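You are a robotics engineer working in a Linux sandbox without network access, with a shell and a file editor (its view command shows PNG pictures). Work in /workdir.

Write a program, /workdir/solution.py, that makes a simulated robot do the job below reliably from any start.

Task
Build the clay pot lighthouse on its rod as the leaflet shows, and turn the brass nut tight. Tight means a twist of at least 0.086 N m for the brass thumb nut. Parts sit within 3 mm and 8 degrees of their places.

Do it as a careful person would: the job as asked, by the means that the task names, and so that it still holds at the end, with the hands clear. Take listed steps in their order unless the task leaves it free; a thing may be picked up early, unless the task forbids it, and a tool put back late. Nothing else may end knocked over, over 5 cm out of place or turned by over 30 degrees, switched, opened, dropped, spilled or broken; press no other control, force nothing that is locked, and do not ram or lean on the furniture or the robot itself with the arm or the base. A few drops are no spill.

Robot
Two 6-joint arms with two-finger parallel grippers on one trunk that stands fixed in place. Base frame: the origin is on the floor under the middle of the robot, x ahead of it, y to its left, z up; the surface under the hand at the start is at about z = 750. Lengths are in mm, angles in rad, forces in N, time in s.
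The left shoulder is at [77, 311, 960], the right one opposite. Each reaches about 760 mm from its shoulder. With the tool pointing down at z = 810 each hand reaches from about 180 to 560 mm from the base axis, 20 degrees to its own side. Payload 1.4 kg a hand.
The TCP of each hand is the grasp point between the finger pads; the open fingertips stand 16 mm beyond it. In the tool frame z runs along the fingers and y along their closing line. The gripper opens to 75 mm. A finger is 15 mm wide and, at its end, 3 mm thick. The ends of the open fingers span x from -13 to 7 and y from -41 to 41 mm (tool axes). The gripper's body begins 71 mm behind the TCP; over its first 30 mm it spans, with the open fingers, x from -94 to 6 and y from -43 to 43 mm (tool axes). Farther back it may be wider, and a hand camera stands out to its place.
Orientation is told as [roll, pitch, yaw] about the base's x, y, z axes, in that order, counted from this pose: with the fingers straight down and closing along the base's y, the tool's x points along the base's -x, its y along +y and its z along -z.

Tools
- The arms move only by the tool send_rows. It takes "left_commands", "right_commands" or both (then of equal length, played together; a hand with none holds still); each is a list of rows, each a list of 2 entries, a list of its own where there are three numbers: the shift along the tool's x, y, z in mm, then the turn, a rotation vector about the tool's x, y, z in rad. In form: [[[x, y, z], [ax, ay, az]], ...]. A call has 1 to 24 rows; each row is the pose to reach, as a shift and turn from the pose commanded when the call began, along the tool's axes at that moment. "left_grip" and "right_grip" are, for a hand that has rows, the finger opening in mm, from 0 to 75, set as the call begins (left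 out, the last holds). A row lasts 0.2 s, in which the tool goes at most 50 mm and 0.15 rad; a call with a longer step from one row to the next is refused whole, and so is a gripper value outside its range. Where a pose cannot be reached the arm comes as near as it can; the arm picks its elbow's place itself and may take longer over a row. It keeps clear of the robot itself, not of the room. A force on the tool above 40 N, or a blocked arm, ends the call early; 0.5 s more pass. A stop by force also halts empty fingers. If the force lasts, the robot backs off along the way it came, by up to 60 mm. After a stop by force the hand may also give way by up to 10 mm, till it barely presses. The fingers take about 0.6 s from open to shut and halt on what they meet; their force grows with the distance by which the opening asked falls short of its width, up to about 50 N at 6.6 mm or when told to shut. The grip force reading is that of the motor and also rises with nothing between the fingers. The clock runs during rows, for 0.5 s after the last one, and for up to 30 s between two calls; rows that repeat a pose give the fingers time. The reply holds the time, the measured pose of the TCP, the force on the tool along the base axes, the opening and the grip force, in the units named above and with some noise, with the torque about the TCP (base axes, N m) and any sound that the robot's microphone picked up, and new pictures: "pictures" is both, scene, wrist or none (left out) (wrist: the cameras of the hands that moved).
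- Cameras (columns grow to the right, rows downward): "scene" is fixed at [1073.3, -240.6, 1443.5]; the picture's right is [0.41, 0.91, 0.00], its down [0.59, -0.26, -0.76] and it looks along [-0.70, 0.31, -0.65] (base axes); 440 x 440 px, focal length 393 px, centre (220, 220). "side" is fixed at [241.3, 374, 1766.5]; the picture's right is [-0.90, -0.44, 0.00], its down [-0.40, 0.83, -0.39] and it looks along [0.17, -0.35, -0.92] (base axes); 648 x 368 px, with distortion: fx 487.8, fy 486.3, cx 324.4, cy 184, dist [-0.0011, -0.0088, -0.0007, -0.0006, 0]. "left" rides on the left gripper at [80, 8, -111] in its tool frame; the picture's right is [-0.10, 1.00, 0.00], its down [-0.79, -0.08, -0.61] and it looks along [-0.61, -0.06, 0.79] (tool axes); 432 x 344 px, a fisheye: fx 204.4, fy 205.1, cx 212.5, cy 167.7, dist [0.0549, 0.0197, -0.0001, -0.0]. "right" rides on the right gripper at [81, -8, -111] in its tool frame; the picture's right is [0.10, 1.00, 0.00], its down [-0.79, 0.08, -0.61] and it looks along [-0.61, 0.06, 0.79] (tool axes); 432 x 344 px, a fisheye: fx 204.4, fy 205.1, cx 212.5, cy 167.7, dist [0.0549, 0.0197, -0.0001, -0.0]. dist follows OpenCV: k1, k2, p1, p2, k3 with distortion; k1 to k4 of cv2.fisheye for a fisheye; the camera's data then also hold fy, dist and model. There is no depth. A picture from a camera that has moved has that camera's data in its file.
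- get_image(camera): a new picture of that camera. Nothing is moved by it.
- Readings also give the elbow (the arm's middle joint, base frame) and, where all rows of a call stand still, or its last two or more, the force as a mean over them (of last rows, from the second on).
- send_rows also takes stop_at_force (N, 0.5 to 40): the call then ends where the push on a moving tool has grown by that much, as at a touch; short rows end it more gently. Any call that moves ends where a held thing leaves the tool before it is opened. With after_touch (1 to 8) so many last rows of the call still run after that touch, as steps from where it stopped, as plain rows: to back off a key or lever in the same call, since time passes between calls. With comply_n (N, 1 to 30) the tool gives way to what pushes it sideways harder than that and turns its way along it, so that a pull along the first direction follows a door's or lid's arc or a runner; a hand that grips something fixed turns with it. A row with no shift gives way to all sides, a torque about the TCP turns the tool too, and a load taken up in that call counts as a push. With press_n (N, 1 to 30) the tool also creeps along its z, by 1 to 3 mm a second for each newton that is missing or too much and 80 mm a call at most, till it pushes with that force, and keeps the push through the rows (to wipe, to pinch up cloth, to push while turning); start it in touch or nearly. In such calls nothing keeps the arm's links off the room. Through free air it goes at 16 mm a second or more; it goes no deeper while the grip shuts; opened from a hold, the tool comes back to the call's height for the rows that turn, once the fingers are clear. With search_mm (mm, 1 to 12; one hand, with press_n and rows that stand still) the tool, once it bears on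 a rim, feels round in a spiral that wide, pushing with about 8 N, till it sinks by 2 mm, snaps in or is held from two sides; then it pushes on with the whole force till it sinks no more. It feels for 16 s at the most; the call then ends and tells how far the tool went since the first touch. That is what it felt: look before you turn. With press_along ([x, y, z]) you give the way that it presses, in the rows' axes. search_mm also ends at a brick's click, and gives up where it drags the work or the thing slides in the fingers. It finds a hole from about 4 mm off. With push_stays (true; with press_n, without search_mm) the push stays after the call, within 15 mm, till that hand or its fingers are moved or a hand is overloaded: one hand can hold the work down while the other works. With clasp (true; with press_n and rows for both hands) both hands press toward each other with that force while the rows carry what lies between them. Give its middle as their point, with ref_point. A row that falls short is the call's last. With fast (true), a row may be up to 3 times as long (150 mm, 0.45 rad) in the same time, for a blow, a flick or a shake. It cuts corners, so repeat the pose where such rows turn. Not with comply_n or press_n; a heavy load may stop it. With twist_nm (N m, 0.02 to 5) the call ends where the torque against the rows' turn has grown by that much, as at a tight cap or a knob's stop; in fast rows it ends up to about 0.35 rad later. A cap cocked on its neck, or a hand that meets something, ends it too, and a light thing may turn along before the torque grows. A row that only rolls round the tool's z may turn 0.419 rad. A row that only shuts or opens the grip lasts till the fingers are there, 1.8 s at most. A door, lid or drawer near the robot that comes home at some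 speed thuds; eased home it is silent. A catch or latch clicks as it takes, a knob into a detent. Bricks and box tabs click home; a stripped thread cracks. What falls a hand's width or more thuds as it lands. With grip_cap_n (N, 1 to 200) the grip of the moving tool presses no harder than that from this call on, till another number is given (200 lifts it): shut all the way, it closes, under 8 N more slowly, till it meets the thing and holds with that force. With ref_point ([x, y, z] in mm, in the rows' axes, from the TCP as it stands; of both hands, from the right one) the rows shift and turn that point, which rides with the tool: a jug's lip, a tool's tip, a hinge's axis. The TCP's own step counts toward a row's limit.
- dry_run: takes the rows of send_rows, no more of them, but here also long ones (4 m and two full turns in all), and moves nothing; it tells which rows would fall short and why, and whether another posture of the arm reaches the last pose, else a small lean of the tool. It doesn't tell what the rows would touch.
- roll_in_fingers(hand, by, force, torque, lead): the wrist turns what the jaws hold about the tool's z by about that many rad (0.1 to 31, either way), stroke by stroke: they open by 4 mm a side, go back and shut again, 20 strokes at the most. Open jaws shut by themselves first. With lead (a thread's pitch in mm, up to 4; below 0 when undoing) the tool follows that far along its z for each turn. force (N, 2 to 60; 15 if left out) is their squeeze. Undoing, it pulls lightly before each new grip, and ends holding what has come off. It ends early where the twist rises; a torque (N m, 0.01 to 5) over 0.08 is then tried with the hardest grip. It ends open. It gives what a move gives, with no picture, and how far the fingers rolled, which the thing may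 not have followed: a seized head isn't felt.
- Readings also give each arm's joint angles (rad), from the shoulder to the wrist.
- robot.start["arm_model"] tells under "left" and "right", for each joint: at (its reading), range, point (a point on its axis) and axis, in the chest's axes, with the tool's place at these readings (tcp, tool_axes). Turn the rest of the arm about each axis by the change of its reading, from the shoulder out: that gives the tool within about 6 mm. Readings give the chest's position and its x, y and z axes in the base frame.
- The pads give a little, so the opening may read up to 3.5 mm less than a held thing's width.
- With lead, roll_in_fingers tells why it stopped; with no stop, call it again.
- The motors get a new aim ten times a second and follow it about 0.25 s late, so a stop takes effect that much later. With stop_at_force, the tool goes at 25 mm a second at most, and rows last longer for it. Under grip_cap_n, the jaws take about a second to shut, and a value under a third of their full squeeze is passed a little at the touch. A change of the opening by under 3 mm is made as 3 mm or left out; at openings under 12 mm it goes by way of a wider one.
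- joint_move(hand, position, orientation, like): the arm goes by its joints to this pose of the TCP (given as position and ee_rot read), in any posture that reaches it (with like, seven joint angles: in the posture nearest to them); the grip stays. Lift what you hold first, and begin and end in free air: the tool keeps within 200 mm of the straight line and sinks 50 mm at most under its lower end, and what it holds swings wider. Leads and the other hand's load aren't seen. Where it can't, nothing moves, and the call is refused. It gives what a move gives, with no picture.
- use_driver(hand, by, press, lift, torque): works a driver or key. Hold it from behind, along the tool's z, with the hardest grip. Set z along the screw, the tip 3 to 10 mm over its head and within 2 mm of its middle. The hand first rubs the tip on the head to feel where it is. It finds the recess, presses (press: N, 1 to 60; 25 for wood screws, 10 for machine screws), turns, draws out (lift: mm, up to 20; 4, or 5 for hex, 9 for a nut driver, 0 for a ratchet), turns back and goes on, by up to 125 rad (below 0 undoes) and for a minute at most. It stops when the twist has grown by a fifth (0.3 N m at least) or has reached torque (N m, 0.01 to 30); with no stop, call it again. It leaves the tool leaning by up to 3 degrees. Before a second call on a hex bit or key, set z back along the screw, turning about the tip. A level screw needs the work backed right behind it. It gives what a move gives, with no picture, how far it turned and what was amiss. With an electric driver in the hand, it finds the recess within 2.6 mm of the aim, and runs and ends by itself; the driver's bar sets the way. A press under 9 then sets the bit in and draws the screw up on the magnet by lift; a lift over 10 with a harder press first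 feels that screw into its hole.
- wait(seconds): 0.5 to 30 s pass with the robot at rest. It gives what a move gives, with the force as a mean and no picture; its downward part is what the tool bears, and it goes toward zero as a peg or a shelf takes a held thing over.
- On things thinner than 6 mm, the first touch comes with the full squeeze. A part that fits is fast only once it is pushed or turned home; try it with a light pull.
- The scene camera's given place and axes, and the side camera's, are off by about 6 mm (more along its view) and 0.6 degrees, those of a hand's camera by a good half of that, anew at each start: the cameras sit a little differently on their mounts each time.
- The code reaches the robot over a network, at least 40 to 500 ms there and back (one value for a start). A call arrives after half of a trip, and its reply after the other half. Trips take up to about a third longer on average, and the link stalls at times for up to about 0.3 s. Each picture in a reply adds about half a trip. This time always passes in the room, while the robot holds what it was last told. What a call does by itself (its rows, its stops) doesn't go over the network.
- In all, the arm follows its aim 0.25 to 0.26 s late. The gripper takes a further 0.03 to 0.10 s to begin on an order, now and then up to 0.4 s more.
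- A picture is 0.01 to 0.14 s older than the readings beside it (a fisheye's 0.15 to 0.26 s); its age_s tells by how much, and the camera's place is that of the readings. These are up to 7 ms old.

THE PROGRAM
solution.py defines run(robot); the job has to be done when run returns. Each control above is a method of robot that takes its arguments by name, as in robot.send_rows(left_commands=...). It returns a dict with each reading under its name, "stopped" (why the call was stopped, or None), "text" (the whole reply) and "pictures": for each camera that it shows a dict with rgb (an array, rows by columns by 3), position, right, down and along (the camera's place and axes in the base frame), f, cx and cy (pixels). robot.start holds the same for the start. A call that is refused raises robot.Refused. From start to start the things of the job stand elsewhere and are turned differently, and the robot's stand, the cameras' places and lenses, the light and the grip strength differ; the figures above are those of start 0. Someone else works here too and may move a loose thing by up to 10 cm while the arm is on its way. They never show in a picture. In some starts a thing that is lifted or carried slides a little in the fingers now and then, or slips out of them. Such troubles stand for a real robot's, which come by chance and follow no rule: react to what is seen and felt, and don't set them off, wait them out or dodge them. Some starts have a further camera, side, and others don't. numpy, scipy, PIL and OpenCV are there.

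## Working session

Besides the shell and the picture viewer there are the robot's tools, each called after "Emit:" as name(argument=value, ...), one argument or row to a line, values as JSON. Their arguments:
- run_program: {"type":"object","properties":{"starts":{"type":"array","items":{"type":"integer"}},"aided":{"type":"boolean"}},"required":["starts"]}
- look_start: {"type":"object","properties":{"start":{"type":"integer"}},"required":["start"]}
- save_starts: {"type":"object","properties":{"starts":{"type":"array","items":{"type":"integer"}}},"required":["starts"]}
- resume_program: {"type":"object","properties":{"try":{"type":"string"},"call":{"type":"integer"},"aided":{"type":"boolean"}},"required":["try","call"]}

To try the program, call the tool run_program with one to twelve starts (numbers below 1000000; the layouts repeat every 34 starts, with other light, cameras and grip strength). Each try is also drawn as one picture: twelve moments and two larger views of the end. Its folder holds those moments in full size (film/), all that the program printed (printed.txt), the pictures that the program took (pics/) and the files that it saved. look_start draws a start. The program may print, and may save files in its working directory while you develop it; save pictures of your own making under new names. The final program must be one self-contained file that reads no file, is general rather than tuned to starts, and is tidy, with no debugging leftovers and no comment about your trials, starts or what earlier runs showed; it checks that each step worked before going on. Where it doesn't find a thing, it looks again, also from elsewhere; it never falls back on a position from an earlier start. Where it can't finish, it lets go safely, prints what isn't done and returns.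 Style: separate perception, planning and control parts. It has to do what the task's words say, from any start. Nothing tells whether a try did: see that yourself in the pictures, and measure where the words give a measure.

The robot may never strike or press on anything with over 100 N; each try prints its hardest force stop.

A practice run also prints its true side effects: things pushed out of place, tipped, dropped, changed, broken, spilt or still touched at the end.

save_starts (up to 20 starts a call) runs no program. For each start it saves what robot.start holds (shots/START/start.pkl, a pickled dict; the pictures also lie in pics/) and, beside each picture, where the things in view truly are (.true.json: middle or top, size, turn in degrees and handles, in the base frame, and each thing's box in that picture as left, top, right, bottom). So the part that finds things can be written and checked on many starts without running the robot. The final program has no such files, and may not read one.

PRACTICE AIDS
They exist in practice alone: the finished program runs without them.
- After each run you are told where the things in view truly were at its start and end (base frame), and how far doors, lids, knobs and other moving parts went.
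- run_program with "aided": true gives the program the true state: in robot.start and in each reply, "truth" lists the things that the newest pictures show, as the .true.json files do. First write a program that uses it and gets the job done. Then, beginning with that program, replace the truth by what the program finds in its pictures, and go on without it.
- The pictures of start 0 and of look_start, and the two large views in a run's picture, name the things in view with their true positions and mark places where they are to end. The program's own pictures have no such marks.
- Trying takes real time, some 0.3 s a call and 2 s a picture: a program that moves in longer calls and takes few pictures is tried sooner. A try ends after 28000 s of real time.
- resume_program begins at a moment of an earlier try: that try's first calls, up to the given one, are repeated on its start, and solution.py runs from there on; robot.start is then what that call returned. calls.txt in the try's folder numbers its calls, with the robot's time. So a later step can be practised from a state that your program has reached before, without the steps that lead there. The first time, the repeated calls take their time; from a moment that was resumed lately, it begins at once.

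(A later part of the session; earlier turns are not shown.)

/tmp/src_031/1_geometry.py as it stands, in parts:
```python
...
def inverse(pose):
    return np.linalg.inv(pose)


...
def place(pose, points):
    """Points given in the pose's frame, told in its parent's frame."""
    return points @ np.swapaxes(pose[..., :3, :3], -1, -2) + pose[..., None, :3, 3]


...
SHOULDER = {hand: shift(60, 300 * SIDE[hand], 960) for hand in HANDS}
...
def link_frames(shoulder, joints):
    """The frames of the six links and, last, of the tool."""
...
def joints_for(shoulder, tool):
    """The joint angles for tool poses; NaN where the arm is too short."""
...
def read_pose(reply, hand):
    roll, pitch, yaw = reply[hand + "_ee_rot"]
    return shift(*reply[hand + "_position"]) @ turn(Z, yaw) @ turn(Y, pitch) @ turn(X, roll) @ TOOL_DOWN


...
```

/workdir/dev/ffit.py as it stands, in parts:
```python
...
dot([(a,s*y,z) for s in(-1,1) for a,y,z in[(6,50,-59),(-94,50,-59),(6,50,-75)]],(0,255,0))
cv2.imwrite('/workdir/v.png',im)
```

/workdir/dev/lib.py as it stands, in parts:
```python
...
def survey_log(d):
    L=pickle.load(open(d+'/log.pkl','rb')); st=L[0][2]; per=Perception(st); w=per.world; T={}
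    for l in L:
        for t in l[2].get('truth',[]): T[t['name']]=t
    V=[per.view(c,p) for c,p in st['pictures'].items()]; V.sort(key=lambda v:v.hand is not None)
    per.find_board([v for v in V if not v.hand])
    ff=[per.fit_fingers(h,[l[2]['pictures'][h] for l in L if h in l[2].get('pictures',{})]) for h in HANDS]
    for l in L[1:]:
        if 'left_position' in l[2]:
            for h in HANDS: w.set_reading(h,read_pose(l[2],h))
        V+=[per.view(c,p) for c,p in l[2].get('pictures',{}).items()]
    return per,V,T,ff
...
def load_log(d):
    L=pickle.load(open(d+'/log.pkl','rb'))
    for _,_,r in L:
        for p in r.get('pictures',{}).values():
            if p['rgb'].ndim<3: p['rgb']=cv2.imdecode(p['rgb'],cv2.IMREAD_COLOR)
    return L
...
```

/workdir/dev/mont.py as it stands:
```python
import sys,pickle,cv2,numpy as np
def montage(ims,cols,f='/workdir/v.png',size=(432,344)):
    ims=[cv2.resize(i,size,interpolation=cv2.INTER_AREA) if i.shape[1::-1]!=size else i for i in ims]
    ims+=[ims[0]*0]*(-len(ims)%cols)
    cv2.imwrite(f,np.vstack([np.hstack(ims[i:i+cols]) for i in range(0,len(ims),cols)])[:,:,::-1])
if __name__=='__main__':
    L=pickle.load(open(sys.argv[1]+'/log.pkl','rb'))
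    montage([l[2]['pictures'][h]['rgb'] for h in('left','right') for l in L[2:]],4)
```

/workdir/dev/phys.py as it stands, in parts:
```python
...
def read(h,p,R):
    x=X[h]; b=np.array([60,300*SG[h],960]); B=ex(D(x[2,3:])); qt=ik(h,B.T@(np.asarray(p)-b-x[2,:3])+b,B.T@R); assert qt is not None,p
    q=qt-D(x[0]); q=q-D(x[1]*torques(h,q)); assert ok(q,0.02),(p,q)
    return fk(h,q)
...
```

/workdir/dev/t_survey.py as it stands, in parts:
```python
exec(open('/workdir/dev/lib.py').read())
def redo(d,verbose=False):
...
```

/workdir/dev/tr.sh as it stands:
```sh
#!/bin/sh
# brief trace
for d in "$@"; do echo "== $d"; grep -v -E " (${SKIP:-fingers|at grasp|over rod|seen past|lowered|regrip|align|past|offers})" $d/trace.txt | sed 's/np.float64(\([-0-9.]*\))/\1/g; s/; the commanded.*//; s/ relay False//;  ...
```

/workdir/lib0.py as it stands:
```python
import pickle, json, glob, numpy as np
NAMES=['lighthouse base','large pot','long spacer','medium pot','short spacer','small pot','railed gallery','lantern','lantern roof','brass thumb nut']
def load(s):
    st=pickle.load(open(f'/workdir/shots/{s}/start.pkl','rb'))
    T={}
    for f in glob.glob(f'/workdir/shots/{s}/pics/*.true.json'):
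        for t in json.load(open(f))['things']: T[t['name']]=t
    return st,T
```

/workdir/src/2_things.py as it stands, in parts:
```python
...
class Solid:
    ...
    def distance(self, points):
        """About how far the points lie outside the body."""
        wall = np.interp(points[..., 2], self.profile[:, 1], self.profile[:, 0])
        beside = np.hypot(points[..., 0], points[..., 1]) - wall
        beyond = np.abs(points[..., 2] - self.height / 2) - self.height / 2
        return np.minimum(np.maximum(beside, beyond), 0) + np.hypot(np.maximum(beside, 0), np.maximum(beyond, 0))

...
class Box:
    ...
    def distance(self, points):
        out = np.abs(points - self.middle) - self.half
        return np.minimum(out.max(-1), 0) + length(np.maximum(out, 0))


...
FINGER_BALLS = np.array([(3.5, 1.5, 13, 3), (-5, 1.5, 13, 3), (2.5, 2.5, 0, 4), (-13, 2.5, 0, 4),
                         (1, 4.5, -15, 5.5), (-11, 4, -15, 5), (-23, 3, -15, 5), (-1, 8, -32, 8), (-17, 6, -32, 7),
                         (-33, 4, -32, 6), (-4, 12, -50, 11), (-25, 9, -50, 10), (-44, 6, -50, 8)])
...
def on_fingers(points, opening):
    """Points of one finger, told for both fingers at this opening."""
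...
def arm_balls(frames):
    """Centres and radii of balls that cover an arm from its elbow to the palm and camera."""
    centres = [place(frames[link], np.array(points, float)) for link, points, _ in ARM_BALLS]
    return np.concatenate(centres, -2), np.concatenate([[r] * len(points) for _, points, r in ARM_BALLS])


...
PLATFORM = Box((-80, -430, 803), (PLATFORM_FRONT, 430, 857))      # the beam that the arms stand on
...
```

```bash
cd /workdir; sh dev/tr.sh runs/032_start24 | cut -c1-220 | head -120
```

```text
== runs/032_start24
28/45 learn left [2.24, 4.04, 4.07, 4.06, 4.05]
28/45 learn right [3.67, 3.68, 3.67, 3.64, 3.67]
28/45 grasp large pot left lean 60 cost 0.0 open 75 at [505. 294. 801.] z [ 0.9 0.1 -0.5]
31/68 confirm large pot merit 0.98 near 1.01 axis [0. 0.01 1. ] was [-0. 0.01 1. ] off [-0.4 -0.1 0. ]
40/83 width 53.5 error [1.4 0.2 1.4]
63/117 seat [-0.5 -0.3 0.6] [-0.1 0.4] base [474.8 22.9]
63/117 grasp long spacer left lean 56 cost 1.2 open 46 at [250. -19. 793.] z [ 0.1 -0.8 -0.6]
67/128 confirm long spacer merit 1.14 near 1.25 axis [0. 0. 1.] was [-0. -0. 1.] off [-0.2 -0.3 -0.8]
73/140 width 18.3 error [-0.3 -0.3 0.9]
95/170 seat [-0.3 -0.1 -0.9] [ 0.6 -0.6] base [474.3 23.5]
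95/170 grasp medium pot right lean 60 cost 0.5 open 71 at [ 412. -302. 795.] z [ 0.7 0.5 -0.5]
98/175 confirm medium pot merit 1.12 near 1.01 axis [ 0. -0. 1.] was [0. 0. 1.] off [-0. 0. -0.3]
104/186 width 44.7 error [ 0.5 -1.1 0.3]
128/220 seat [-0.4 -0.7 0.5] [-0. 0.8] base [474.5 21.4]
128/220 grasp short spacer right lean 44 cost 0.0 open 46 at [353. -75. 785.] z [ 0.6 0.4 -0.7]
131/225 confirm short spacer merit 0.85 near 0.10 axis [-0. -0. 1.] was [-0. 0. 1.] off [-0.1 -0.1 -0.8]
135/225 found {'short spacer': [[-0.0, 0.0, 1.0], [295.9, -150.8, 759.2]]}
135/225 grasp short spacer left lean 44 cost 0.0 open 46 at [ 296. -151. 784.] z [ 0.3 -0.6 -0.7]
139/237 confirm short spacer merit 1.16 near 1.17 axis [-0. 0. 1.] was [-0. 0. 1.] off [ 0.2 -0.3 -0.6]
146/249 width 18.3 error [ 1.3 -1.1 2. ]
173/286 seat [-0.3 -0.3 -0.2] [0.1 0.2] base [474.5 22.9]
173/286 grasp small pot right lean 56 cost 18.5 open 63 at [197. 181. 777.] z [-0.7 0.3 -0.7]
178/300 confirm small pot merit 0.84 near 0.87 axis [-0.39 0.02 0.92] was [-0.22 -0.05 0.97] off [-1.7 0.4 -2. ]
179/304 short ["right hand out of reach, approached as far as the arm can: row 4 (row 4: the arm would meet the robot's body; short by 10.0 mm and 0.017 rad)"]
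180/306 TROUBLE the right arm fell short
180/306 grasp small pot right lean 60 cost 34.8 open 63 at [197. 181. 777.] z [-0.6 0.2 -0.8]
183/309 confirm small pot merit 0.81 near 0.84 axis [-0.34 0.01 0.94] was [-0.35 0. 0.94] off [-1.1 0.3 0.9]
184/312 short ["right hand out of reach, approached as far as the arm can: row 4 (row 4: the arm would meet the robot's body; short by 4.0 mm and 0.0 rad)"]
185/314 TROUBLE the right arm fell short
185/314 grasp small pot right lean 64 cost 44.1 open 63 at [200. 178. 776.] z [-0.6 0.3 -0.7]
188/318 confirm small pot merit 0.80 near 0.83 axis [-0.35 0.01 0.94] was [-0.35 -0. 0.94] off [-5.8 2.4 -0.2]
189/321 short ["right hand out of reach, approached as far as the arm can: row 3 (row 3: the arm would meet the robot's body; short by 8.0 mm and 0.0 rad)"]
190/323 TROUBLE the right arm fell short
190/323 grasp small pot right lean 64 cost 54.0 open 63 at [195. 178. 776.] z [-0.5 0.6 -0.6]
191/326 TROUBLE there is no clear way for the right arm
191/326 grasp small pot right lean 44 cost 54.3 open 63 at [193. 181. 779.] z [-0.4 0.1 -0.9]
194/329 confirm small pot merit 0.90 near 0.96 axis [-0.38 -0. 0.93] was [-0.32 -0. 0.95] off [-1.8 0. -1.3]
195/333 short ["right hand out of reach, approached as far as the arm can: row 4 (row 4: the arm would meet the robot's body; short by 8.0 mm and 0.0 rad)"]
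196/335 TROUBLE the right arm fell short
196/335 grasp small pot right lean 60 cost 68.2 open 63 at [195. 182. 776.] z [-0.6 0.2 -0.7]
200/347 confirm small pot merit 0.83 near 0.87 axis [-0.34 0. 0.94] was [-0.32 -0. 0.95] off [ 0.2 -0.1 0.4]
201/350 short ["right hand out of reach, approached as far as the arm can: row 4 (row 4: the arm would meet the robot's body; short by 11.0 mm and 0.0 rad)"]
202/352 TROUBLE the right arm fell short
202/352 grasp small pot right lean 64 cost 71.9 open 63 at [195. 179. 775.] z [-0.5 0.5 -0.6]
203/355 TROUBLE there is no clear way for the right arm
203/355 grasp small pot right lean 44 cost 75.8 open 63 at [193. 182. 778.] z [-0.4 0.1 -0.9]
207/366 confirm small pot merit 0.87 near 0.92 axis [-0.38 -0.01 0.93] was [-0.32 -0. 0.95] off [-1.2 -0.1 -0.8]
208/370 short ["right hand out of reach, approached as far as the arm can: row 3 (row 3: the arm would meet the robot's body; short by 5.0 mm and 0.0 rad)"]
209/372 TROUBLE the right arm fell short
209/372 grasp small pot right lean 64 cost 87.5 open 63 at [194. 179. 775.] z [-0.5 0.5 -0.6]
210/375 TROUBLE there is no clear way for the right arm
210/375 grasp small pot right lean 48 cost 90.1 open 63 at [188. 184. 776.] z [-0.5 0.1 -0.9]
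211/377 TROUBLE there is no clear way for the right arm
211/377 grasp small pot right lean 64 cost 96.8 open 63 at [197. 181. 776.] z [-0.7 0.2 -0.7]
215/389 confirm small pot merit 0.86 near 0.89 axis [-0.36 -0. 0.93] was [-0.32 -0. 0.95] off [ 0.7 -0.3 0.1]
218/395 short ["right hand out of reach, approached as far as the arm can: row 1 (row 1: the arm would meet the robot's body; short by 5.0 mm and 0.0 rad)"]
219/397 TROUBLE the right arm fell short
219/397 grasp small pot right lean 60 cost 104.8 open 63 at [195. 178. 776.] z [-0.5 0.5 -0.7]
220/400 TROUBLE there is no clear way for the right arm
220/400 grasp small pot right lean 44 cost 109.1 open 63 at [192. 183. 778.] z [-0.4 0.1 -0.9]
224/411 confirm small pot merit 0.86 near 0.92 axis [-0.37 -0.01 0.93] was [-0.32 -0. 0.95] off [-1.7 0.2 -1.7]
225/415 short ["right hand out of reach, approached as far as the arm can: row 4 (row 4: the arm would meet the robot's body; short by 19.0 mm and 0.0 rad)"]
226/417 TROUBLE the right arm fell short
226/417 grasp small pot right lean 64 cost 118.7 open 63 at [197. 181. 776.] z [-0.7 0.2 -0.7]
230/428 confirm small pot merit 0.83 near 0.85 axis [-0.35 0. 0.94] was [-0.32 -0. 0.95] off [ 0.6 -0.1 0. ]
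231/432 short ["right hand out of reach, approached as far as the arm can: row 5 (row 5: the arm would meet the robot's body; short by 3.0 mm and 0.0 rad)"]
233/434 short ["right hand out of reach, approached as far as the arm can: row 1 (row 1: the arm would meet the robot's body; short by 3.0 mm and 0.0 rad)"]
235/438 width 45.1 error [0.6 0.6 1.7]
261/473 seat [-0.4 -0.8 0. ] [ 0.3 -0.1] base [474.8 21.2]
261/473 grasp railed gallery right lean 40 cost 12.9 open 68 at [ 222. -224. 781.] z [-0.3 0.2 -0.9]
264/479 confirm railed gallery merit 0.98 near 0.95 axis [-0. -0. 1.] was [-0.09 0.37 0.92] off [-1.3 0.7 -3.5]
264/479 grasp railed gallery left lean 44 cost 3.6 open 75 at [ 223. -223. 777.] z [-0.6 -0.4 -0.7]
268/490 confirm railed gallery merit 1.04 near 1.05 axis [ 0. -0. 1.] was [-0. -0. 1.] off [-0.4 -0.6 -0.5]
275/502 width 51.3 error [ 0.9 -1.2 0.5]
300/538 seat [ 0.3 -0.3 1.6] [-0.6 -0.1] base [475.1 22.4]
300/538 grasp lantern right lean 40 cost 0.0 open 52 at [325. 211. 787.] z [ 0.3 0.6 -0.8]
304/547 confirm lantern merit 1.12 near 1.11 axis [ 0. -0. 1.] was [ 0.02 -0.01 1. ] off [ 0.1 -0.6 -0.7]
310/558 width 25.1 error [0.1 0. 2.1]
336/595 seat [ 0.5 -0.7 3.2] [-0.3 -1. ] base [471.4 19.2]
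336/595 grasp lantern roof left lean 36 cost 0.0 open 68 at [ 362. -130. 779.] z [ 0.4 -0.5 -0.8]
340/603 confirm lantern roof merit 1.14 near 1.30 axis [-0. 0. 1.] was [ 0. -0. 1.] off [ 0.2 -0.4 -0.9]
345/613 width 40.9 error [0.3 0. 0.7]
357/623 found {'base': [[0.0, -0.0, 1.0], [467.6, -166.4, 759.1]]}
357/623 TROUBLE the lantern roof cannot go on the rod as it is held
361/638 set down lantern roof [[ 0. 0. 1. ]
 [396.2 20. 759. ]] [ 0.54 0.32 -0.21 -0.01 0.02 0. ]
367/647 grasp lantern roof right lean 36 cost 0.2 open 68 at [397. 19. 778.] z [ 0.4 0.4 -0.8]
371/656 confirm lantern roof merit 1.24 near 1.23 axis [-0. 0. 1.] was [-0. 0. 1.] off [ 0. 0.1 -0.2]
380/670 width 40.9 error [-1.4 -0.4 0.2]
408/704 TROUBLE the lantern roof is not to be seen on the rod
412/704 found {}
438/764 found {}
462/820 found {'lantern roof': [[-0.0, 0.0, 1.0], [488.7, -180.3, 945.2]]}
462/820 grasp lantern roof right lean 36 cost 0.0 open 68 at [ 489. -180. 964.] z [ 0.6 0.1 -0.8]
465/826 confirm lantern roof merit 0.00 near 0.00 axis [0. 0. 1.] was [0.02 0.01 1. ] off [ 0. 0. -181.9]
469/826 found {}
477/845 found {}
502/898 found {}
526/956 found {}
526/956 TROUBLE the lantern roof is not to be found
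530/956 found {}
555/1014 found {}
579/1070 found {}
579/1070 TROUBLE the lantern roof is not to be found
583/1070 found {}
608/1128 found {}
632/1184 found {}
632/1184 TROUBLE the lantern roof is not to be found
636/1184 found {}
661/1244 found {}
685/1302 found {}
685/1302 TROUBLE the lantern roof is not to be found
689/1302 found {}
714/1364 found {}
738/1422 found {}
738/1422 TROUBLE the lantern roof is not to be found
742/1422 found {}
767/1480 found {}
791/1537 found {}
```

View /workdir/runs/032_start24/film.png

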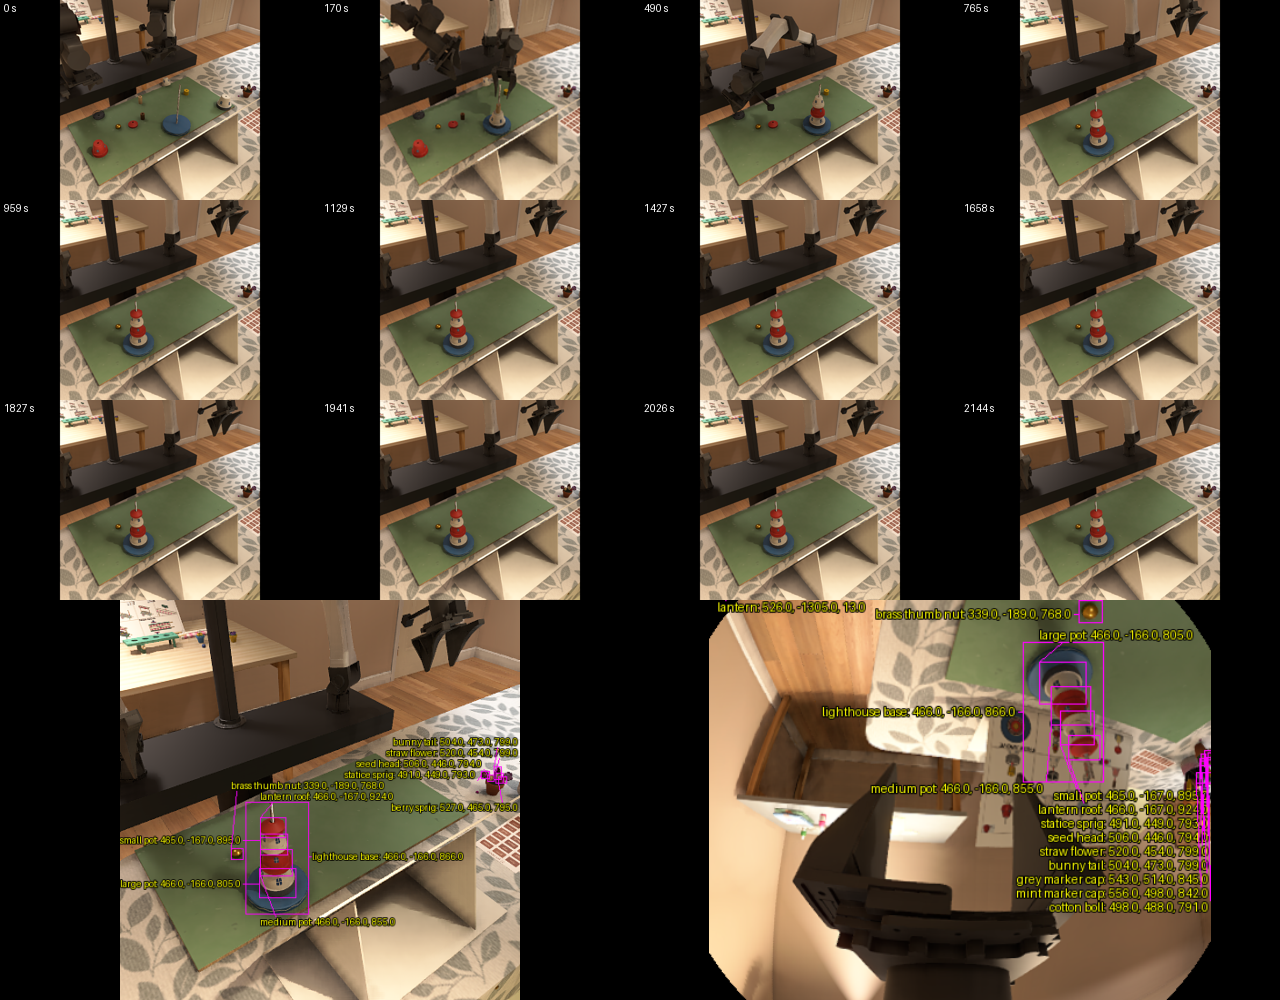

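```bash
cd /workdir && cat dev/calls.py; python3 dev/calls.py runs/032_start24 330 358 | cut -c1-260; grep -E "^(33[0-9]|34[0-9]|35[0-9])/" runs/032_start24/trace.txt | cut -c1-200
cat > /tmp/g.py <<'E'
exec(open('/workdir/dev/lib.py').read())
L=load_log(sys.argv[1]); ims=[]
for k in range(int(sys.argv[2]),int(sys.argv[3])+1):
    for c,p in L[k][2].get('pictures',{}).items():
        im=p['rgb'].copy(); im=cv2.resize(im,(400,int(400*im.shape[0]/im.shape[1]))); im=np.pad(im,((0,400-im.shape[0]),(0,0),(0,0)))
        cv2.putText(im,f'{k} {c}',(5,20),0,.6,(255,255,0),2); ims.append(im)
ims+=[ims[0]*0]*(-len(ims)%4)
cv2.imwrite('/workdir/v.png',np.vstack([np.hstack(ims[i:i+4]) for i in range(0,len(ims),4)])[...,::-1])
E
cp /tmp/g.py dev/pics.py; python3 dev/pics.py runs/032_start24 335 357
```

```text
import sys,pickle,numpy as np
L=pickle.load(open(sys.argv[1]+'/log.pkl','rb')); a=int(sys.argv[2]); b=int(sys.argv[3])
for k,(n,kw,r) in list(enumerate(L))[a:b+1]:
    if n=='get_image': print(k,'img',kw['camera']); continue
    h='left' if 'left_commands' in kw else 'right'
    print(k,n[:4],h[0],len(kw.get(h+'_commands',[])),kw.get(h+'_grip',''),kw.get('grip_cap_n',''),'t%.1f'%r['time'],r[h+'_position'],np.round(r[h+'_ee_rot'],2),'F',r[h+'_force'],'M',r[h+'_moment'][2],'w',r[h+'_gripper_width'],r[h+'_finger_force'],r.get('stopped') or '', [l for l in r.get('text','').split('\n') if 'sound' in l.lower()] or '')
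330 img right
331 img left
332 send r 4   t587.4 [474.4, 19.8, 942.7] [ 0.02 -0.73  1.01] F [0.7, -0.6, 2.1] M 0.02 w 24.4 54.7  
333 send r 1 52.5  t593.4 [474.4, 20.3, 944.2] [ 0.01 -0.73  1.01] F [-1.0, -0.8, 2.9] M 0.0 w 42.5 0.2  
334 send r 4   t595.1 [445.2, -26.0, 956.1] [ 0.01 -0.75  1.02] F [1.7, 1.4, -0.4] M 0.02 w 42.7 0.1  
335 img right
336 img left
337 send r 12   t600.4 [356.2, -378.6, 1051.8] [ 0.01 -0.49  0.14] F [0.7, 0.1, -0.4] M -0.03 w 42.7 0.1  
338 send l 9 68.5  t603.3 [356.6, -111.8, 828.3] [-0.02 -0.59 -0.97] F [-1.6, 2.2, 0.3] M 0.0 w 68.6 0.0  
339 img scene
340 img left
341 send l 5   t606.8 [365.1, -125.6, 778.2] [-0.02 -0.59 -0.97] F [-0.8, 1.4, 0.2] M 0.01 w 68.6 0.1  
342 img left
343 send l 1   t608.7 [366.2, -125.7, 778.3] [-0.02 -0.6  -0.97] F [-0.6, 0.0, 0.8] M 0.01 w 68.6 0.1  
344 send l 1   t609.9 [365.5, -123.7, 775.3] [-0.02 -0.6  -0.97] F [0.3, -0.7, -0.5] M -0.01 w 68.6 0.0  
345 send l 1 0 15 t613.1 [364.5, -124.0, 774.4] [-0.02 -0.6  -0.98] F [-0.5, -0.3, 0.4] M 0.01 w 40.9 11.5  
346 send l 1 0 200 t614.8 [365.6, -123.7, 774.1] [-0.02 -0.6  -0.98] F [-0.1, -0.3, 1.1] M 0.01 w 40.5 53.8  
347 send l 4   t616.6 [365.4, -122.1, 816.9] [-0.02 -0.59 -0.98] F [0.2, -1.2, 0.1] M 0.02 w 40.5 54.4  
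348 send l 13   t620.2 [473.3, 24.0, 1020.4] [-0.05 -0.64 -1.22] F [-0.9, -0.1, -0.2] M 0.0 w 40.5 53.8  
349 send r 10 75.0  t623.2 [316.6, -63.9, 998.3] [ 0.03 -0.87  0.48] F [1.7, 1.5, 0.7] M -0.01 w 74.6 0.1  
350 img left
351 img right
352 img scene
353 img side
354 img scene
355 img side
356 img left
357 img right
358 send l 1 0  t631.0 [473.4, 24.1, 1020.5] [-0.05 -0.64 -1.22] F [-1.0, 0.4, -0.3] M 0.03 w 40.5 53.6  
331/584 seen past [ 1.8  0.4 18.8]
332/587 lowered [-0.2 -1.2 -1. ] short 1.5 [0.7, -0.6, 2.1]
336/595 seat [ 0.5 -0.7  3.2] [-0.3 -1. ] [[True, False], [False, True]] base [471.4  19.2]
336/595 grasp lantern roof left lean 36 cost 0.0 open 68 relay False at [ 362. -130.  779.] z [ 0.4 -0.5 -0.8]
340/603 confirm lantern roof merit 1.14 near 1.30 axis [-0.  0.  1.] was [ 0. -0.  1.] off [ 0.2 -0.4 -0.9]
342/607 at grasp [ 0.2  1.3 -3.3] True
345/613 width 40.9 error [0.3 0.  0.7]
351/623 over rod [ 1.2  1.4 -1.2] hold [-1.32  0.11 -0.95  0.    0.01  0.  ] [['brass', 'lante'], ['lante']]
357/623 offers [('base', [np.float64(0.92), np.float64(0.96), np.float64(0.92), np.float64(0.21)])]
357/623 found {'base': [[0.0, -0.0, 1.0], [467.6, -166.4, 759.1]]}
357/623 TROUBLE the lantern roof cannot go on the rod as it is held
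```

View /workdir/v.png

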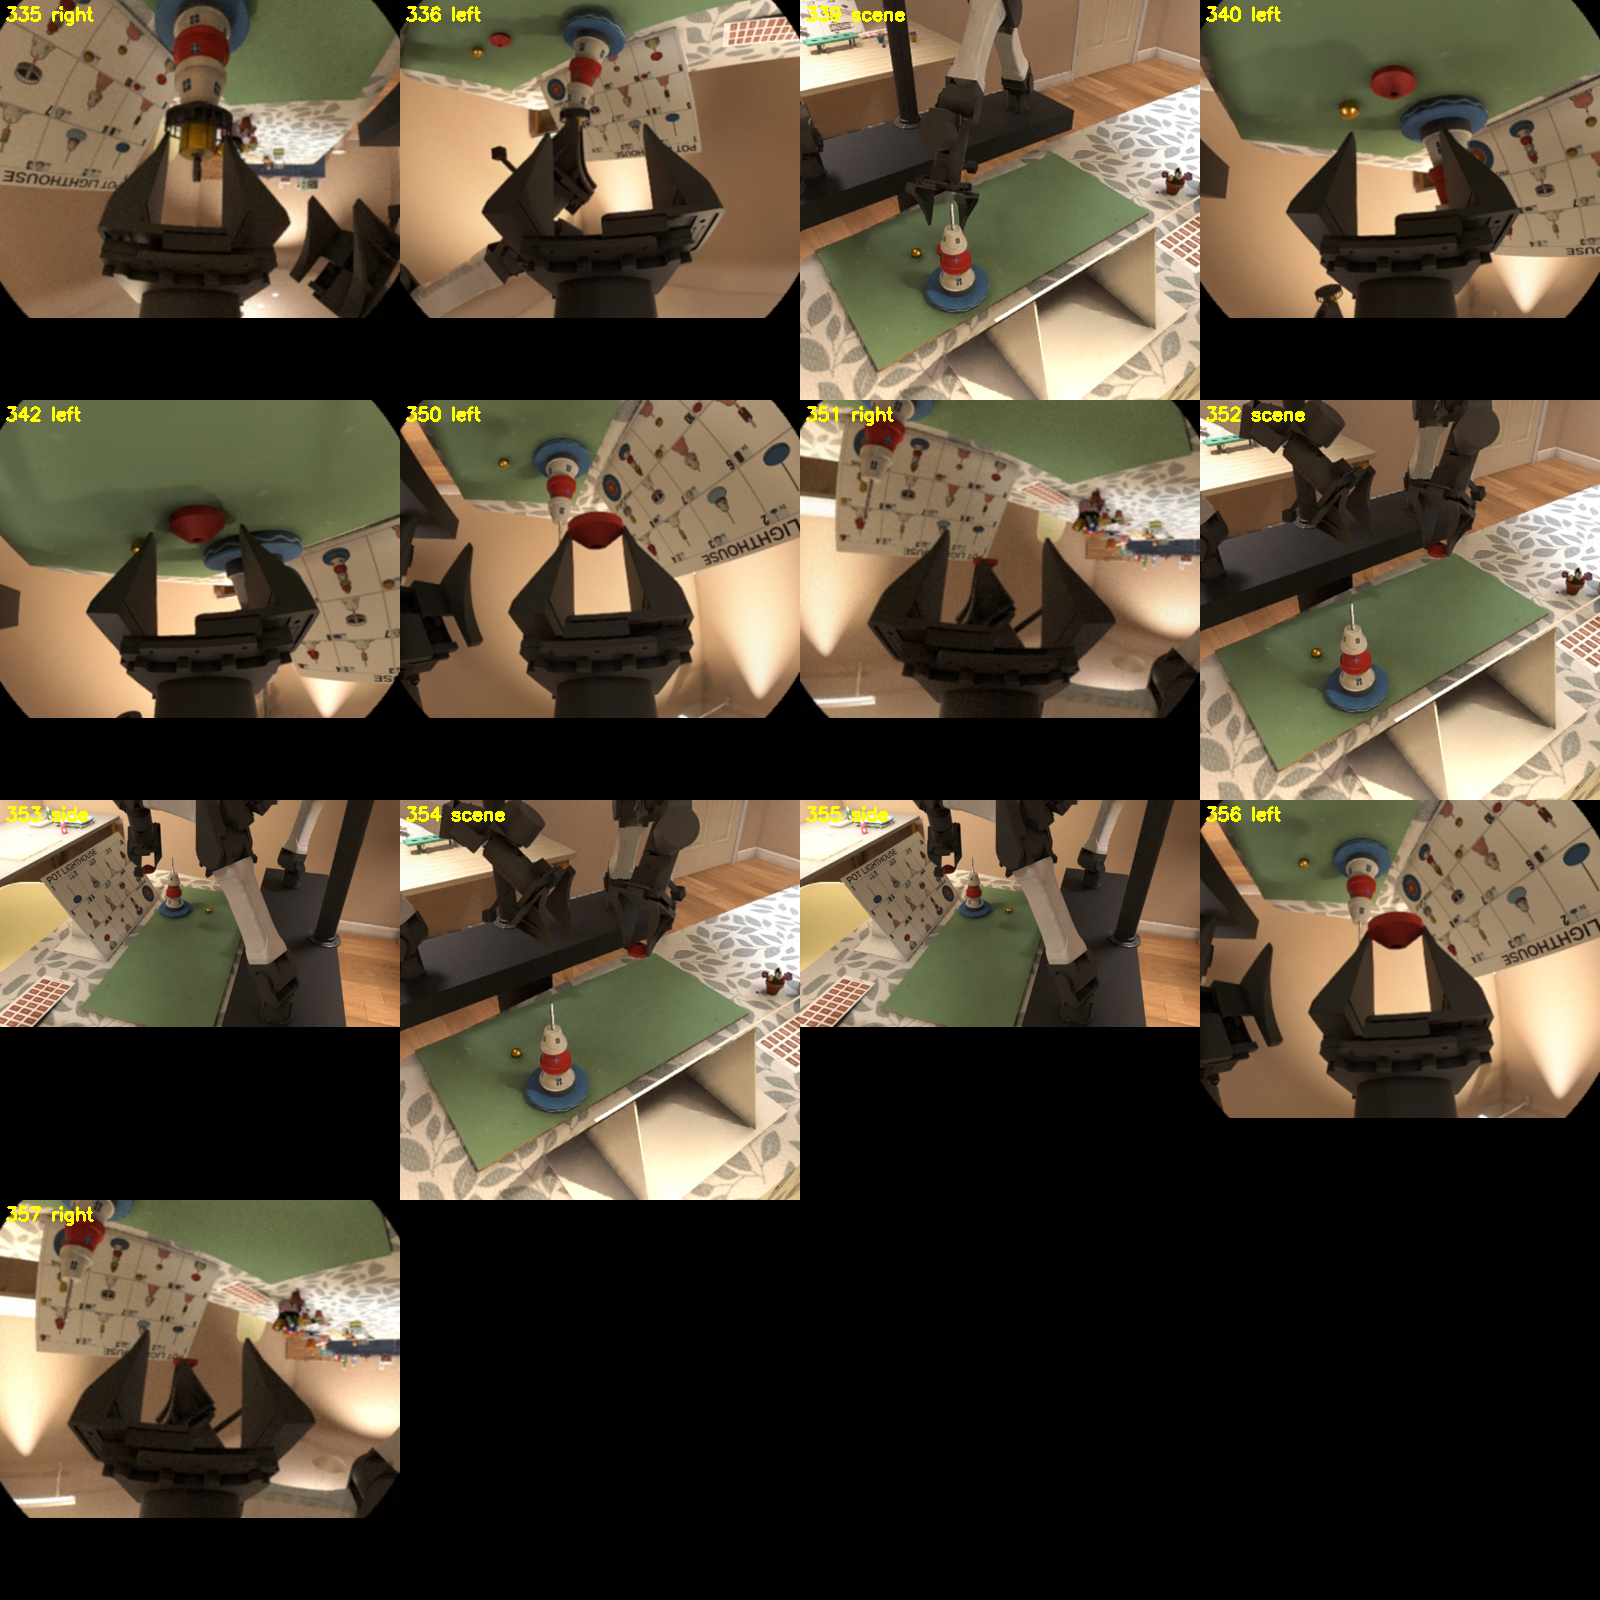

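```bash
cd /workdir && cat > /tmp/g.py <<'E'
exec(open('/workdir/dev/lib.py').read())
import re
for d in sorted(glob.glob('runs/0[23]*')):
    try: L=pickle.load(open(d+'/log.pkl','rb'))
    except Exception: continue
    for k,(n,kw,r) in enumerate(L):
        t=r.get('text','')
        if 'out of reach' in t and 'body' in t:
            h='left' if 'left_commands' in kw else 'right'
            tool=read_pose(r,h); j=joints_for(SHOULDER[h],tool); fr=link_frames(SHOULDER[h],j); c,rad=arm_balls(fr)
            fb=np.vstack(on_fingers(FINGER_BALLS,r[h+'_gripper_width'])); P=np.vstack([place(fr[-1],fb[:,:3]),c[4:]]); R=np.r_[fb[:,3],rad[4:]]
            g=PLATFORM.distance(P)-R; i=g.argmin()
            print(d[5:],k,h[0],tool[:3,3].round(),tool[:3,2].round(1),tool[:3,0].round(1),'gap %.0f'%g[i],'ball',place(inverse(tool),P[i])[0].round(),'at',P[i].round(),'tcp gap %.0f'%PLATFORM.distance(tool[:3,3]),re.findall(r'short by ([\d.]+)',t),'w',r[h+'_gripper_width'])
E
python3 /tmp/g.py; grep -l dry_run runs/*/calls.txt | head; ls dev
```

```text
runs/003_start29/calls.txt
runs/030_start10/calls.txt
__pycache__
ba.py
ba10.pkl
cal1.py
calls.py
col.pkl
col.py
ed.py
em.py
fake.py
ffit.py
hard.py
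kfit.py
kin.py
lib.py
mask_left.npy
mask_right.npy
mk.sh
mont.py
mounts.pkl
phys.py
pics.py
replay.py
t3.py
t4.py
t5.py
t_board.py
t_cal.py
t_col.py
t_det.py
t_det2.py
t_gal.py
t_plan.py
t_plat.py
t_shape.py
t_survey.py
t_why.py
tail.py
tr.sh
trk.py
v1.py
vers
vis.pyTraceback (most recent call last):
  File "/tmp/g.py", line 6, in <module>
    for k,(n,kw,r) in enumerate(L):
          ^^^^^^^^
ValueError: too many values to unpack (expected 3)
```

```bash
cd /workdir && sed -i "s/glob.glob('runs\/0\[23\]\*')/glob.glob('runs\/02[34]*')+glob.glob('runs\/03[12]*')/" /tmp/g.py && python3 /tmp/g.py; cat dev/t_plat.py; ls runs/030_start10; head -c 1500 runs/030_start10/printed.txt; head -c 1500 runs/030_start10/trace.txt
```

```text
024_start1 120 l [ 208. -302.  814.] [-0.3 -0.6 -0.7] [ 0.5  0.5 -0.7] gap 14 ball [-33. -28. -32.] at [ 180. -283.  857.] tcp gap 48 ['13.0'] w 48.0
024_start1 124 l [ 206. -303.  818.] [-0.3 -0.6 -0.7] [ 0.5  0.5 -0.7] gap 13 ball [-33. -28. -32.] at [ 178. -284.  861.] tcp gap 46 ['5.0'] w 48.0
024_start1 128 l [ 208. -299.  819.] [-0.3 -0.6 -0.7] [ 0.5  0.5 -0.7] gap 15 ball [-33. -28. -32.] at [ 180. -280.  861.] tcp gap 48 ['8.0'] w 48.0
024_start1 132 l [ 207. -302.  814.] [-0.3 -0.6 -0.7] [ 0.5  0.5 -0.7] gap 14 ball [-33. -28. -32.] at [ 180. -283.  857.] tcp gap 47 ['5.0'] w 48.0
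024_start1 136 l [ 207. -304.  822.] [-0.3 -0.6 -0.7] [ 0.5  0.5 -0.7] gap 14 ball [-23. -27. -15.] at [ 179. -292.  845.] tcp gap 47 ['9.0'] w 48.0
024_start1 140 l [ 207. -297.  818.] [-0.3 -0.6 -0.7] [ 0.5  0.5 -0.7] gap 14 ball [-33. -28. -32.] at [ 180. -279.  860.] tcp gap 47 ['11.0'] w 48.0
024_start1 144 l [ 209. -303.  812.] [-0.3 -0.6 -0.7] [ 0.5  0.5 -0.7] gap 16 ball [-33. -28. -32.] at [ 182. -284.  854.] tcp gap 49 ['3.0'] w 48.0
031_start24 54 l [ 206. -227.  841.] [-0.4 -0.4 -0.8] [ 0.6  0.6 -0.6] gap 9 ball [-13. -36.   0.] at [ 173. -209.  850.] tcp gap 46 ['6.0'] w 68.0
031_start24 70 l [ 208. -225.  833.] [-0.4 -0.4 -0.8] [ 0.6  0.6 -0.6] gap 11 ball [-23. -37. -15.] at [ 176. -207.  861.] tcp gap 48 ['6.0'] w 68.0
031_start24 86 l [ 206. -225.  837.] [-0.4 -0.4 -0.8] [ 0.6  0.6 -0.6] gap 9 ball [-13. -37.   0.] at [ 173. -208.  847.] tcp gap 46 ['10.0'] w 68.0
032_start24 179 r [202. 173. 793.] [-0.6  0.2 -0.8] [ 0.8 -0.2 -0.6] gap 18 ball [-23.  34. -15.] at [183. 141. 816.] tcp gap 43 ['10.0'] w 62.9
032_start24 184 r [202. 175. 792.] [-0.6  0.2 -0.8] [ 0.7 -0.2 -0.6] gap 20 ball [-13.  34.  -0.] at [183. 144. 798.] tcp gap 43 ['4.0'] w 62.9
032_start24 189 r [202. 167. 786.] [-0.6  0.3 -0.7] [ 0.7 -0.2 -0.7] gap 18 ball [-23.  34. -15.] at [183. 135. 810.] tcp gap 45 ['8.0'] w 62.9
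032_start24 195 r [200. 178. 817.] [-0.4  0.1 -0.9] [ 0.9 -0.1 -0.4] gap 13 ball [-33.  35. -32.] at [179. 144. 859.] tcp gap 40 ['8.0'] w 62.9
032_start24 201 r [197. 173. 795.] [-0.6  0.2 -0.7] [ 0.7 -0.2 -0.7] gap 15 ball [-13.  34.  -0.] at [179. 143. 802.] tcp gap 38 ['11.0'] w 62.9
032_start24 208 r [199. 169. 812.] [-0.4  0.1 -0.9] [ 0.9 -0.1 -0.4] gap 12 ball [-33.  35. -32.] at [178. 137. 856.] tcp gap 39 ['5.0'] w 62.9
032_start24 218 r [196. 178. 784.] [-0.7  0.2 -0.7] [ 0.7 -0.1 -0.7] gap 16 ball [-23.  34. -15.] at [181. 144. 808.] tcp gap 41 ['5.0'] w 62.9
032_start24 225 r [201. 174. 812.] [-0.4  0.1 -0.9] [ 0.9 -0.1 -0.4] gap 14 ball [-33.  35. -32.] at [180. 141. 854.] tcp gap 41 ['19.0'] w 62.9
032_start24 231 r [196. 172. 783.] [-0.7  0.2 -0.7] [ 0.7 -0.1 -0.7] gap 17 ball [-23.  34. -15.] at [182. 139. 808.] tcp gap 41 ['3.0'] w 62.9
032_start24 233 r [196. 172. 780.] [-0.7  0.2 -0.7] [ 0.7 -0.2 -0.7] gap 17 ball [-23.  34. -15.] at [182. 140. 805.] tcp gap 43 ['3.0'] w 62.9
exec(open('/workdir/dev/lib.py').read())
from scipy.optimize import minimize
V=[];LF=[]
for s in range(34):
    st,T=load(s); t=T.get('green project board')
    if not t: continue
    per=Perception(st); w=per.world; B=shift(*t['centre'][:2],759)@turn(Z,(t['yaw']+90)*DEG); w.put('board',B,spread((1,1,0),(0,0,.2)),shape=BOARD)
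    l=T.get('pot lighthouse leaflet')
    if l: LF.append(np.r_[s,place(inverse(B),np.array(l['centre']))[0],l['size'],l['yaw']-t['yaw']])
    for c in('scene','side'):
        if c in st['pictures']:
            v=per.view(c,st['pictures'][c])
            if per.fit_board(v)>.7: v.dark=((v.tones[...,0]<.26)&(v.tones[...,1]>.12)&(v.tones[...,2]<.15)).astype(np.float32)-.5; V.append(v)
def corners(p): return np.array(list(itertools.product(p[:2],(-p[2],p[2]),p[3:5])))
def f(p):
    S=0
    for v in V:
        m=np.zeros(v.dark.shape,np.uint8); cv2.fillConvexPoly(m,cv2.convexHull((v.project(corners(p))*16).astype(np.int32)),255,cv2.LINE_AA,4); S+=(m*v.dark).sum()/255
    return -S
p=np.array([-90,150,440,790,840.])
for k in range(2): p=minimize(f,p,method='Nelder-Mead',options=dict(initial_simplex=np.vstack([p,p+15*np.eye(5)]),maxfev=200)).x
print(len(V),p)
ims=[]
for v in V[4:24:5]:
    im=(255*(v.picture['rgb']/255)**.6).astype(np.uint8)
    for z,col in((p[3],(0,255,255)),(p[4],(255,0,255))):
        for u in v.project(Lines([(p[0],-p[2],z),(p[1],-p[2],z),(p[1],p[2],z),(p[0],p[2],z),(p[0],-p[2],z)]).outline(None,14)[0]): cv2.circle(im,tuple(map(int,u.round())),0,col)
    ims.append(im[:330,-440:])
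montage(ims,4,size=(440,330))
LF=np.array(LF); print(np.unique(LF[:,1:].round(),axis=0,return_counts=True))
calls.txt
dry.pkl
film
film.png
printed.txt
solution.pyhead: cannot open 'runs/030_start10/trace.txt' for reading: No such file or directory
```

```bash
cd /workdir && tail -40 runs/030_start10/solution.py; python3 - <<'E'
import pickle
D=pickle.load(open('/workdir/runs/030_start10/dry.pkl','rb')); print(type(D),len(D)); 
for d in D[:3]: print(d)
E
```

```text
            missing = [part.name for part in PARTS if part.name not in self.built]
            print(f"Not done: {trouble}. Not on the rod: {', '.join(missing) or 'nothing'}. The nut is not tight.")
        self.stand_clear()


def run(robot):
    Builder(robot).build()

def run(robot):
    import pickle
    b=Builder(robot); w=b.world; rng=np.random.default_rng(0); out=[]
    def go(h,T): b.arms.glide(h,w.solve(h,np.array([T])))
    def dry(h,Ts):
        rows=[to_vector(inverse(b.arms.aim[h])@T).reshape(2,3).tolist() for T in Ts]
        try: return robot.dry_run(**{h+'_commands':rows})['text']
        except robot.Refused as e: return 'refused '+str(e)
    go('right',shift(250,-560,1060)@attitude(-40*DEG,30*DEG)); go('left',shift(400,150,1000)@attitude(-30*DEG,40*DEG))
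    while len(out)<260:
        T=shift(rng.uniform(170,330),rng.uniform(-330,520),rng.uniform(770,1000))@attitude(rng.uniform(-140,120)*DEG,rng.uniform(5,62)*DEG)
        A=shift(110,0,60)@T
        J=joints_for(SHOULDER['left'],np.array([A,T]))
        if joint_room(J).min()<0.05: continue
        F=link_frames(SHOULDER['left'],J[1]); c,r=arm_balls(F); fb=np.vstack(on_fingers(FINGER_BALLS,75))
        g=min((PLATFORM.distance(c[4:])-r[4:]).min(),(PLATFORM.distance(place(F[-1],fb[:,:3]))-fb[:,3]).min())
        if 0<g<60: out.append(('body',J[1],None,g,dry('left',[A,T])))
    for R in (shift(450,-20,960)@attitude(40*DEG,55*DEG),shift(400,100,830)@attitude(70*DEG,45*DEG)):
        go('left',shift(360,420,1060)@attitude(0,30*DEG)); go('right',shift(z=1060-R[2,3])@R); go('right',R) if R[2,3]>900 else go('right',shift(z=200)@R)
        JR=w.joints('right'); n=len(out)
        fb=np.vstack(on_fingers(FINGER_BALLS,75))
        def balls(h,J):
            F=link_frames(SHOULDER[h],J); c,r=arm_balls(F); return np.vstack([c,place(F[-1],fb[:,:3])]),np.r_[r,fb[:,3]]
        c2,r2=balls('right',JR)
        while len(out)<n+110:
            T=shift(rng.uniform(250,600),rng.uniform(-50,400),rng.uniform(830,1120))@attitude(rng.uniform(-110,50)*DEG,rng.uniform(15,62)*DEG)
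            A=shift(0,130,0)@T
            J=joints_for(SHOULDER['left'],np.array([A,T]))
            if joint_room(J).min()<0.05: continue
            c1,r1=balls('left',J[1]); g=(length(c1[:,None]-c2)-r1[:,None]-r2).min()
            if 10<g<100: out.append(('arm',J[1],JR,g,dry('left',[A,T])))
    pickle.dump(out,open('dry.pkl','wb'))
<class 'list'> 480
('body', array([-0.70484209, -0.54440555,  1.09083201,  0.14489887,  0.60198429,
       -0.43824118]), None, np.float64(57.43908435916711), 'every row is in reach')
('body', array([ 0.87356925, -0.22384667,  0.80242027,  1.19881799, -0.46723766,
        2.00630859]), None, np.float64(22.01539610118214), 'every row is in reach')
('body', array([-1.08713299,  0.68961871,  0.08778079,  1.02663899,  0.56886341,
       -1.9861567 ]), None, np.float64(2.9835781134802346), 'every row is in reach')
```

```bash
cd /workdir && cat > /tmp/g.py <<'E'
exec(open('/workdir/dev/lib.py').read())
import re
D=[d for d in pickle.load(open('/workdir/runs/030_start10/dry.pkl','rb')) if d[0]=='body']
rows=[]
for _,J,_,g,t in D:
    F=link_frames(SHOULDER['left'],J); T=F[-1]; bad='row 2' in t and 'body' in t
    if 'every row' not in t and not bad: continue
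    pts=place(T,np.array([(0,0,0),(0,0,-50),(-44,0,-100),(-44,0,-166),(80,0,-115)],float))
    sh=re.findall(r'row 2[^;]*; short by ([\d.]+)',t)
    rows.append((bad,g,*PLATFORM.distance(pts),*T[:3,3],*T[:3,2],float(sh[0]) if sh else 0))
R=np.array(rows,float); print(len(R),R[:,0].sum())
np.set_printoptions(precision=1)
for r in R[R[:,0]>0]: print(r[1:7].round(),r[7:10].round(),r[10:13],r[13])
print('ok')
ok=R[R[:,0]==0]
for r in ok[np.argsort(ok[:,2])[:14]]: print(r[1:7].round(),r[7:10].round(),r[10:13])
print(ok[:,1:7].min(0))
print([d[4] for d in D if 'every' not in d[4]][:2])
E
python3 /tmp/g.py
```

```text
260 15.0
[  3.  52.  31.  87. 134.  18.] [212. 403. 832.] [ 0.5  0.3 -0.8] 27.0
[ 54.  69. 104. 171. 218.  95.] [171. 283. 926.] [ 0.6  0.4 -0.7] 21.0
[ 47.  67.  79. 144. 191.  69.] [214. 270. 895.] [ 0.6 -0.3 -0.7] 41.0
[ 18.  70.  53. 107. 149.  33.] [230. 421. 847.] [ 0.5  0.3 -0.8] 4.0
[ 20.  32.  46. 113. 168.  92.] [192. 357. 846.] [ 0.1  0.  -1. ] 27.0
[  6.  28.  62. 127. 186. 104.] [186. 394. 869.] [ 0.2  0.1 -1. ] 40.0
[  3.  39.  35. 101. 145.  19.] [199. 224. 858.] [ 0.7 -0.  -0.7] 56.0
[ 24.  53.  97. 146. 212. 163.] [194. 279. 898.] [-0.   0.1 -1. ] 13.0
[ 37.  79.  80. 142. 182.  53.] [226. 281. 901.] [ 0.8 -0.1 -0.6] 65.0
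[ 16.  53.  73. 135. 167.  33.] [179. 350. 906.] [ 0.7  0.6 -0.5] 56.0
[ 34.  53.  97. 161. 220. 122.] [176. 351. 908.] [ 0.1  0.4 -0.9] 6.0
[ 28.  46.  94. 152. 216. 150.] [170. 259. 902.] [ 0.1  0.1 -1. ] 13.0
[  5.  35.  17.  80. 133.  36.] [195. 336. 820.] [ 0.4  0.  -0.9] 63.0
[ 43.  57.  78. 144. 195.  79.] [203. 419. 894.] [ 0.5  0.3 -0.8] 53.0
[ 59.  78. 121. 185. 242. 138.] [181. 253. 932.] [ 0.  -0.5 -0.9] 4.0
ok
[  6.  28.  52. 116. 154.  23.] [ 176. -146.  880.] [ 0.3 -0.8 -0.6]
[ 12.  30.  66. 132. 183.  66.] [172. 374. 884.] [ 0.6 -0.3 -0.8]
[ 13.  36.  57. 123. 163.  33.] [ 184. -184.  884.] [ 0.5 -0.6 -0.6]
[ 15.  36.  38. 104. 154.  34.] [196.  37. 857.] [ 0.6  0.1 -0.8]
[  2.  36.  26.  82. 132.  48.] [196. 346. 810.] [ 0.2 -0.1 -1. ]
[  4.  42.  20.  70. 120.  18.] [202. -31. 808.] [ 0.4  0.1 -0.9]
[ 27.  42.  73. 139. 196. 107.] [195. 118. 880.] [ 0.3  0.1 -1. ]
[  9.  43.  28.  70. 110.  23.] [186. 460. 786.] [ 0.1  0.2 -1. ]
[  7.  43.  40. 104. 150.  27.] [203.  -1. 858.] [ 0.5 -0.5 -0.7]
[ 19.  43.  31.  88. 135.  47.] [203. 372. 813.] [ 0.3 -0.  -1. ]
[ 11.  44.  82. 140. 199. 113.] [195. 256. 884.] [-0.1 -0.4 -0.9]
[ 14.  46.  37.  90. 142.  37.] [198. 455. 828.] [ 0.1  0.4 -0.9]
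[  1.  46.  68. 115. 177. 116.] [ 206. -126.  856.] [-0.1 -0.3 -1. ]
[  3.  47.  49. 108. 155.  37.] [207. 159. 853.] [ 0.2 -0.6 -0.8]
[ 0.  28.2 19.7 69.6 79.4 16.6]
["left hand would fall short: row 2 (row 2: the arm would meet the robot's body; short by 27.0 mm and 0.0 rad; no clear posture reaches the last pose from here; it does with the tool turned by [-0.454, 0.14, -0.227] rad about the base axes)", "left hand would fall short: row 2 (row 2: the arm would meet the robot's body; short by 21.0 mm and 0.0 rad; no clear posture reaches the last pose from here; it does with the tool turned by [-0.262, 0.454, 0.0] rad about the base axes)"]
```

```bash
cd /workdir && cat > /tmp/g.py <<'E'
exec(open('/workdir/dev/lib.py').read())
import re
D=[d for d in pickle.load(open('/workdir/runs/030_start10/dry.pkl','rb')) if d[0]=='body']
OK=[link_frames(SHOULDER['left'],J)[-1] for _,J,_,g,t in D if 'every row' in t]; B=[]
for d in sorted(glob.glob('runs/02[34]*')+glob.glob('runs/03[12]*')):
    try: L=pickle.load(open(d+'/log.pkl','rb'))
    except Exception: continue
    for k,(n,kw,r) in enumerate(L):
        t=r.get('text','')
        if n!='send_rows': continue
        h='left' if 'left_commands' in kw else 'right'; T=read_pose(r,h)
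        if 'out of reach' in t and 'body' in t: B.append(T)
        elif T[0,3]<260 and 'out of reach' not in t: OK.append(T)
OK=np.array(OK);B=np.array(B); print(len(OK),len(B)); res=[]
for x in range(-70,20,5):
  for z in range(-70,40,5):
    for y in range(0,50,5):
        p=np.array([(x,y,z),(x,-y,z)],float)
        b=PLATFORM.distance(place(B,p)).min(-1); o=PLATFORM.distance(place(OK,p)).min(-1)
        res.append((b.std()+.5*np.maximum(b.mean()-o,0).sum(),x,y,z,b.mean(),b.std(),(o<b.mean()).sum(),o.min()))
for r in sorted(res)[:10]: print(np.round(r,1))
E
python3 /tmp/g.py
```

```text
498 20
[  3.  -20.   15.  -25.   35.    2.5   3.   34.6]
[  3.1 -15.   15.  -25.   38.    2.2   3.   37.1]
[  3.1 -20.   15.  -30.   37.6   3.1   1.   37.5]
[  3.4 -25.   20.  -20.   27.    2.3   5.   26. ]
[  3.4 -25.   20.  -25.   29.6   2.9   2.   28.9]
[  3.6 -25.   15.  -30.   34.7   3.6   0.   34.7]
[  3.7 -20.   15.  -35.   40.2   3.7   0.   40.3]
[  3.7 -25.   15.  -25.   32.1   3.1   3.   31.3]
[  3.8 -30.   20.  -25.   26.7   3.5   3.   26.4]
[  3.8 -20.   20.  -25.   32.5   2.6   4.   31.4]
```

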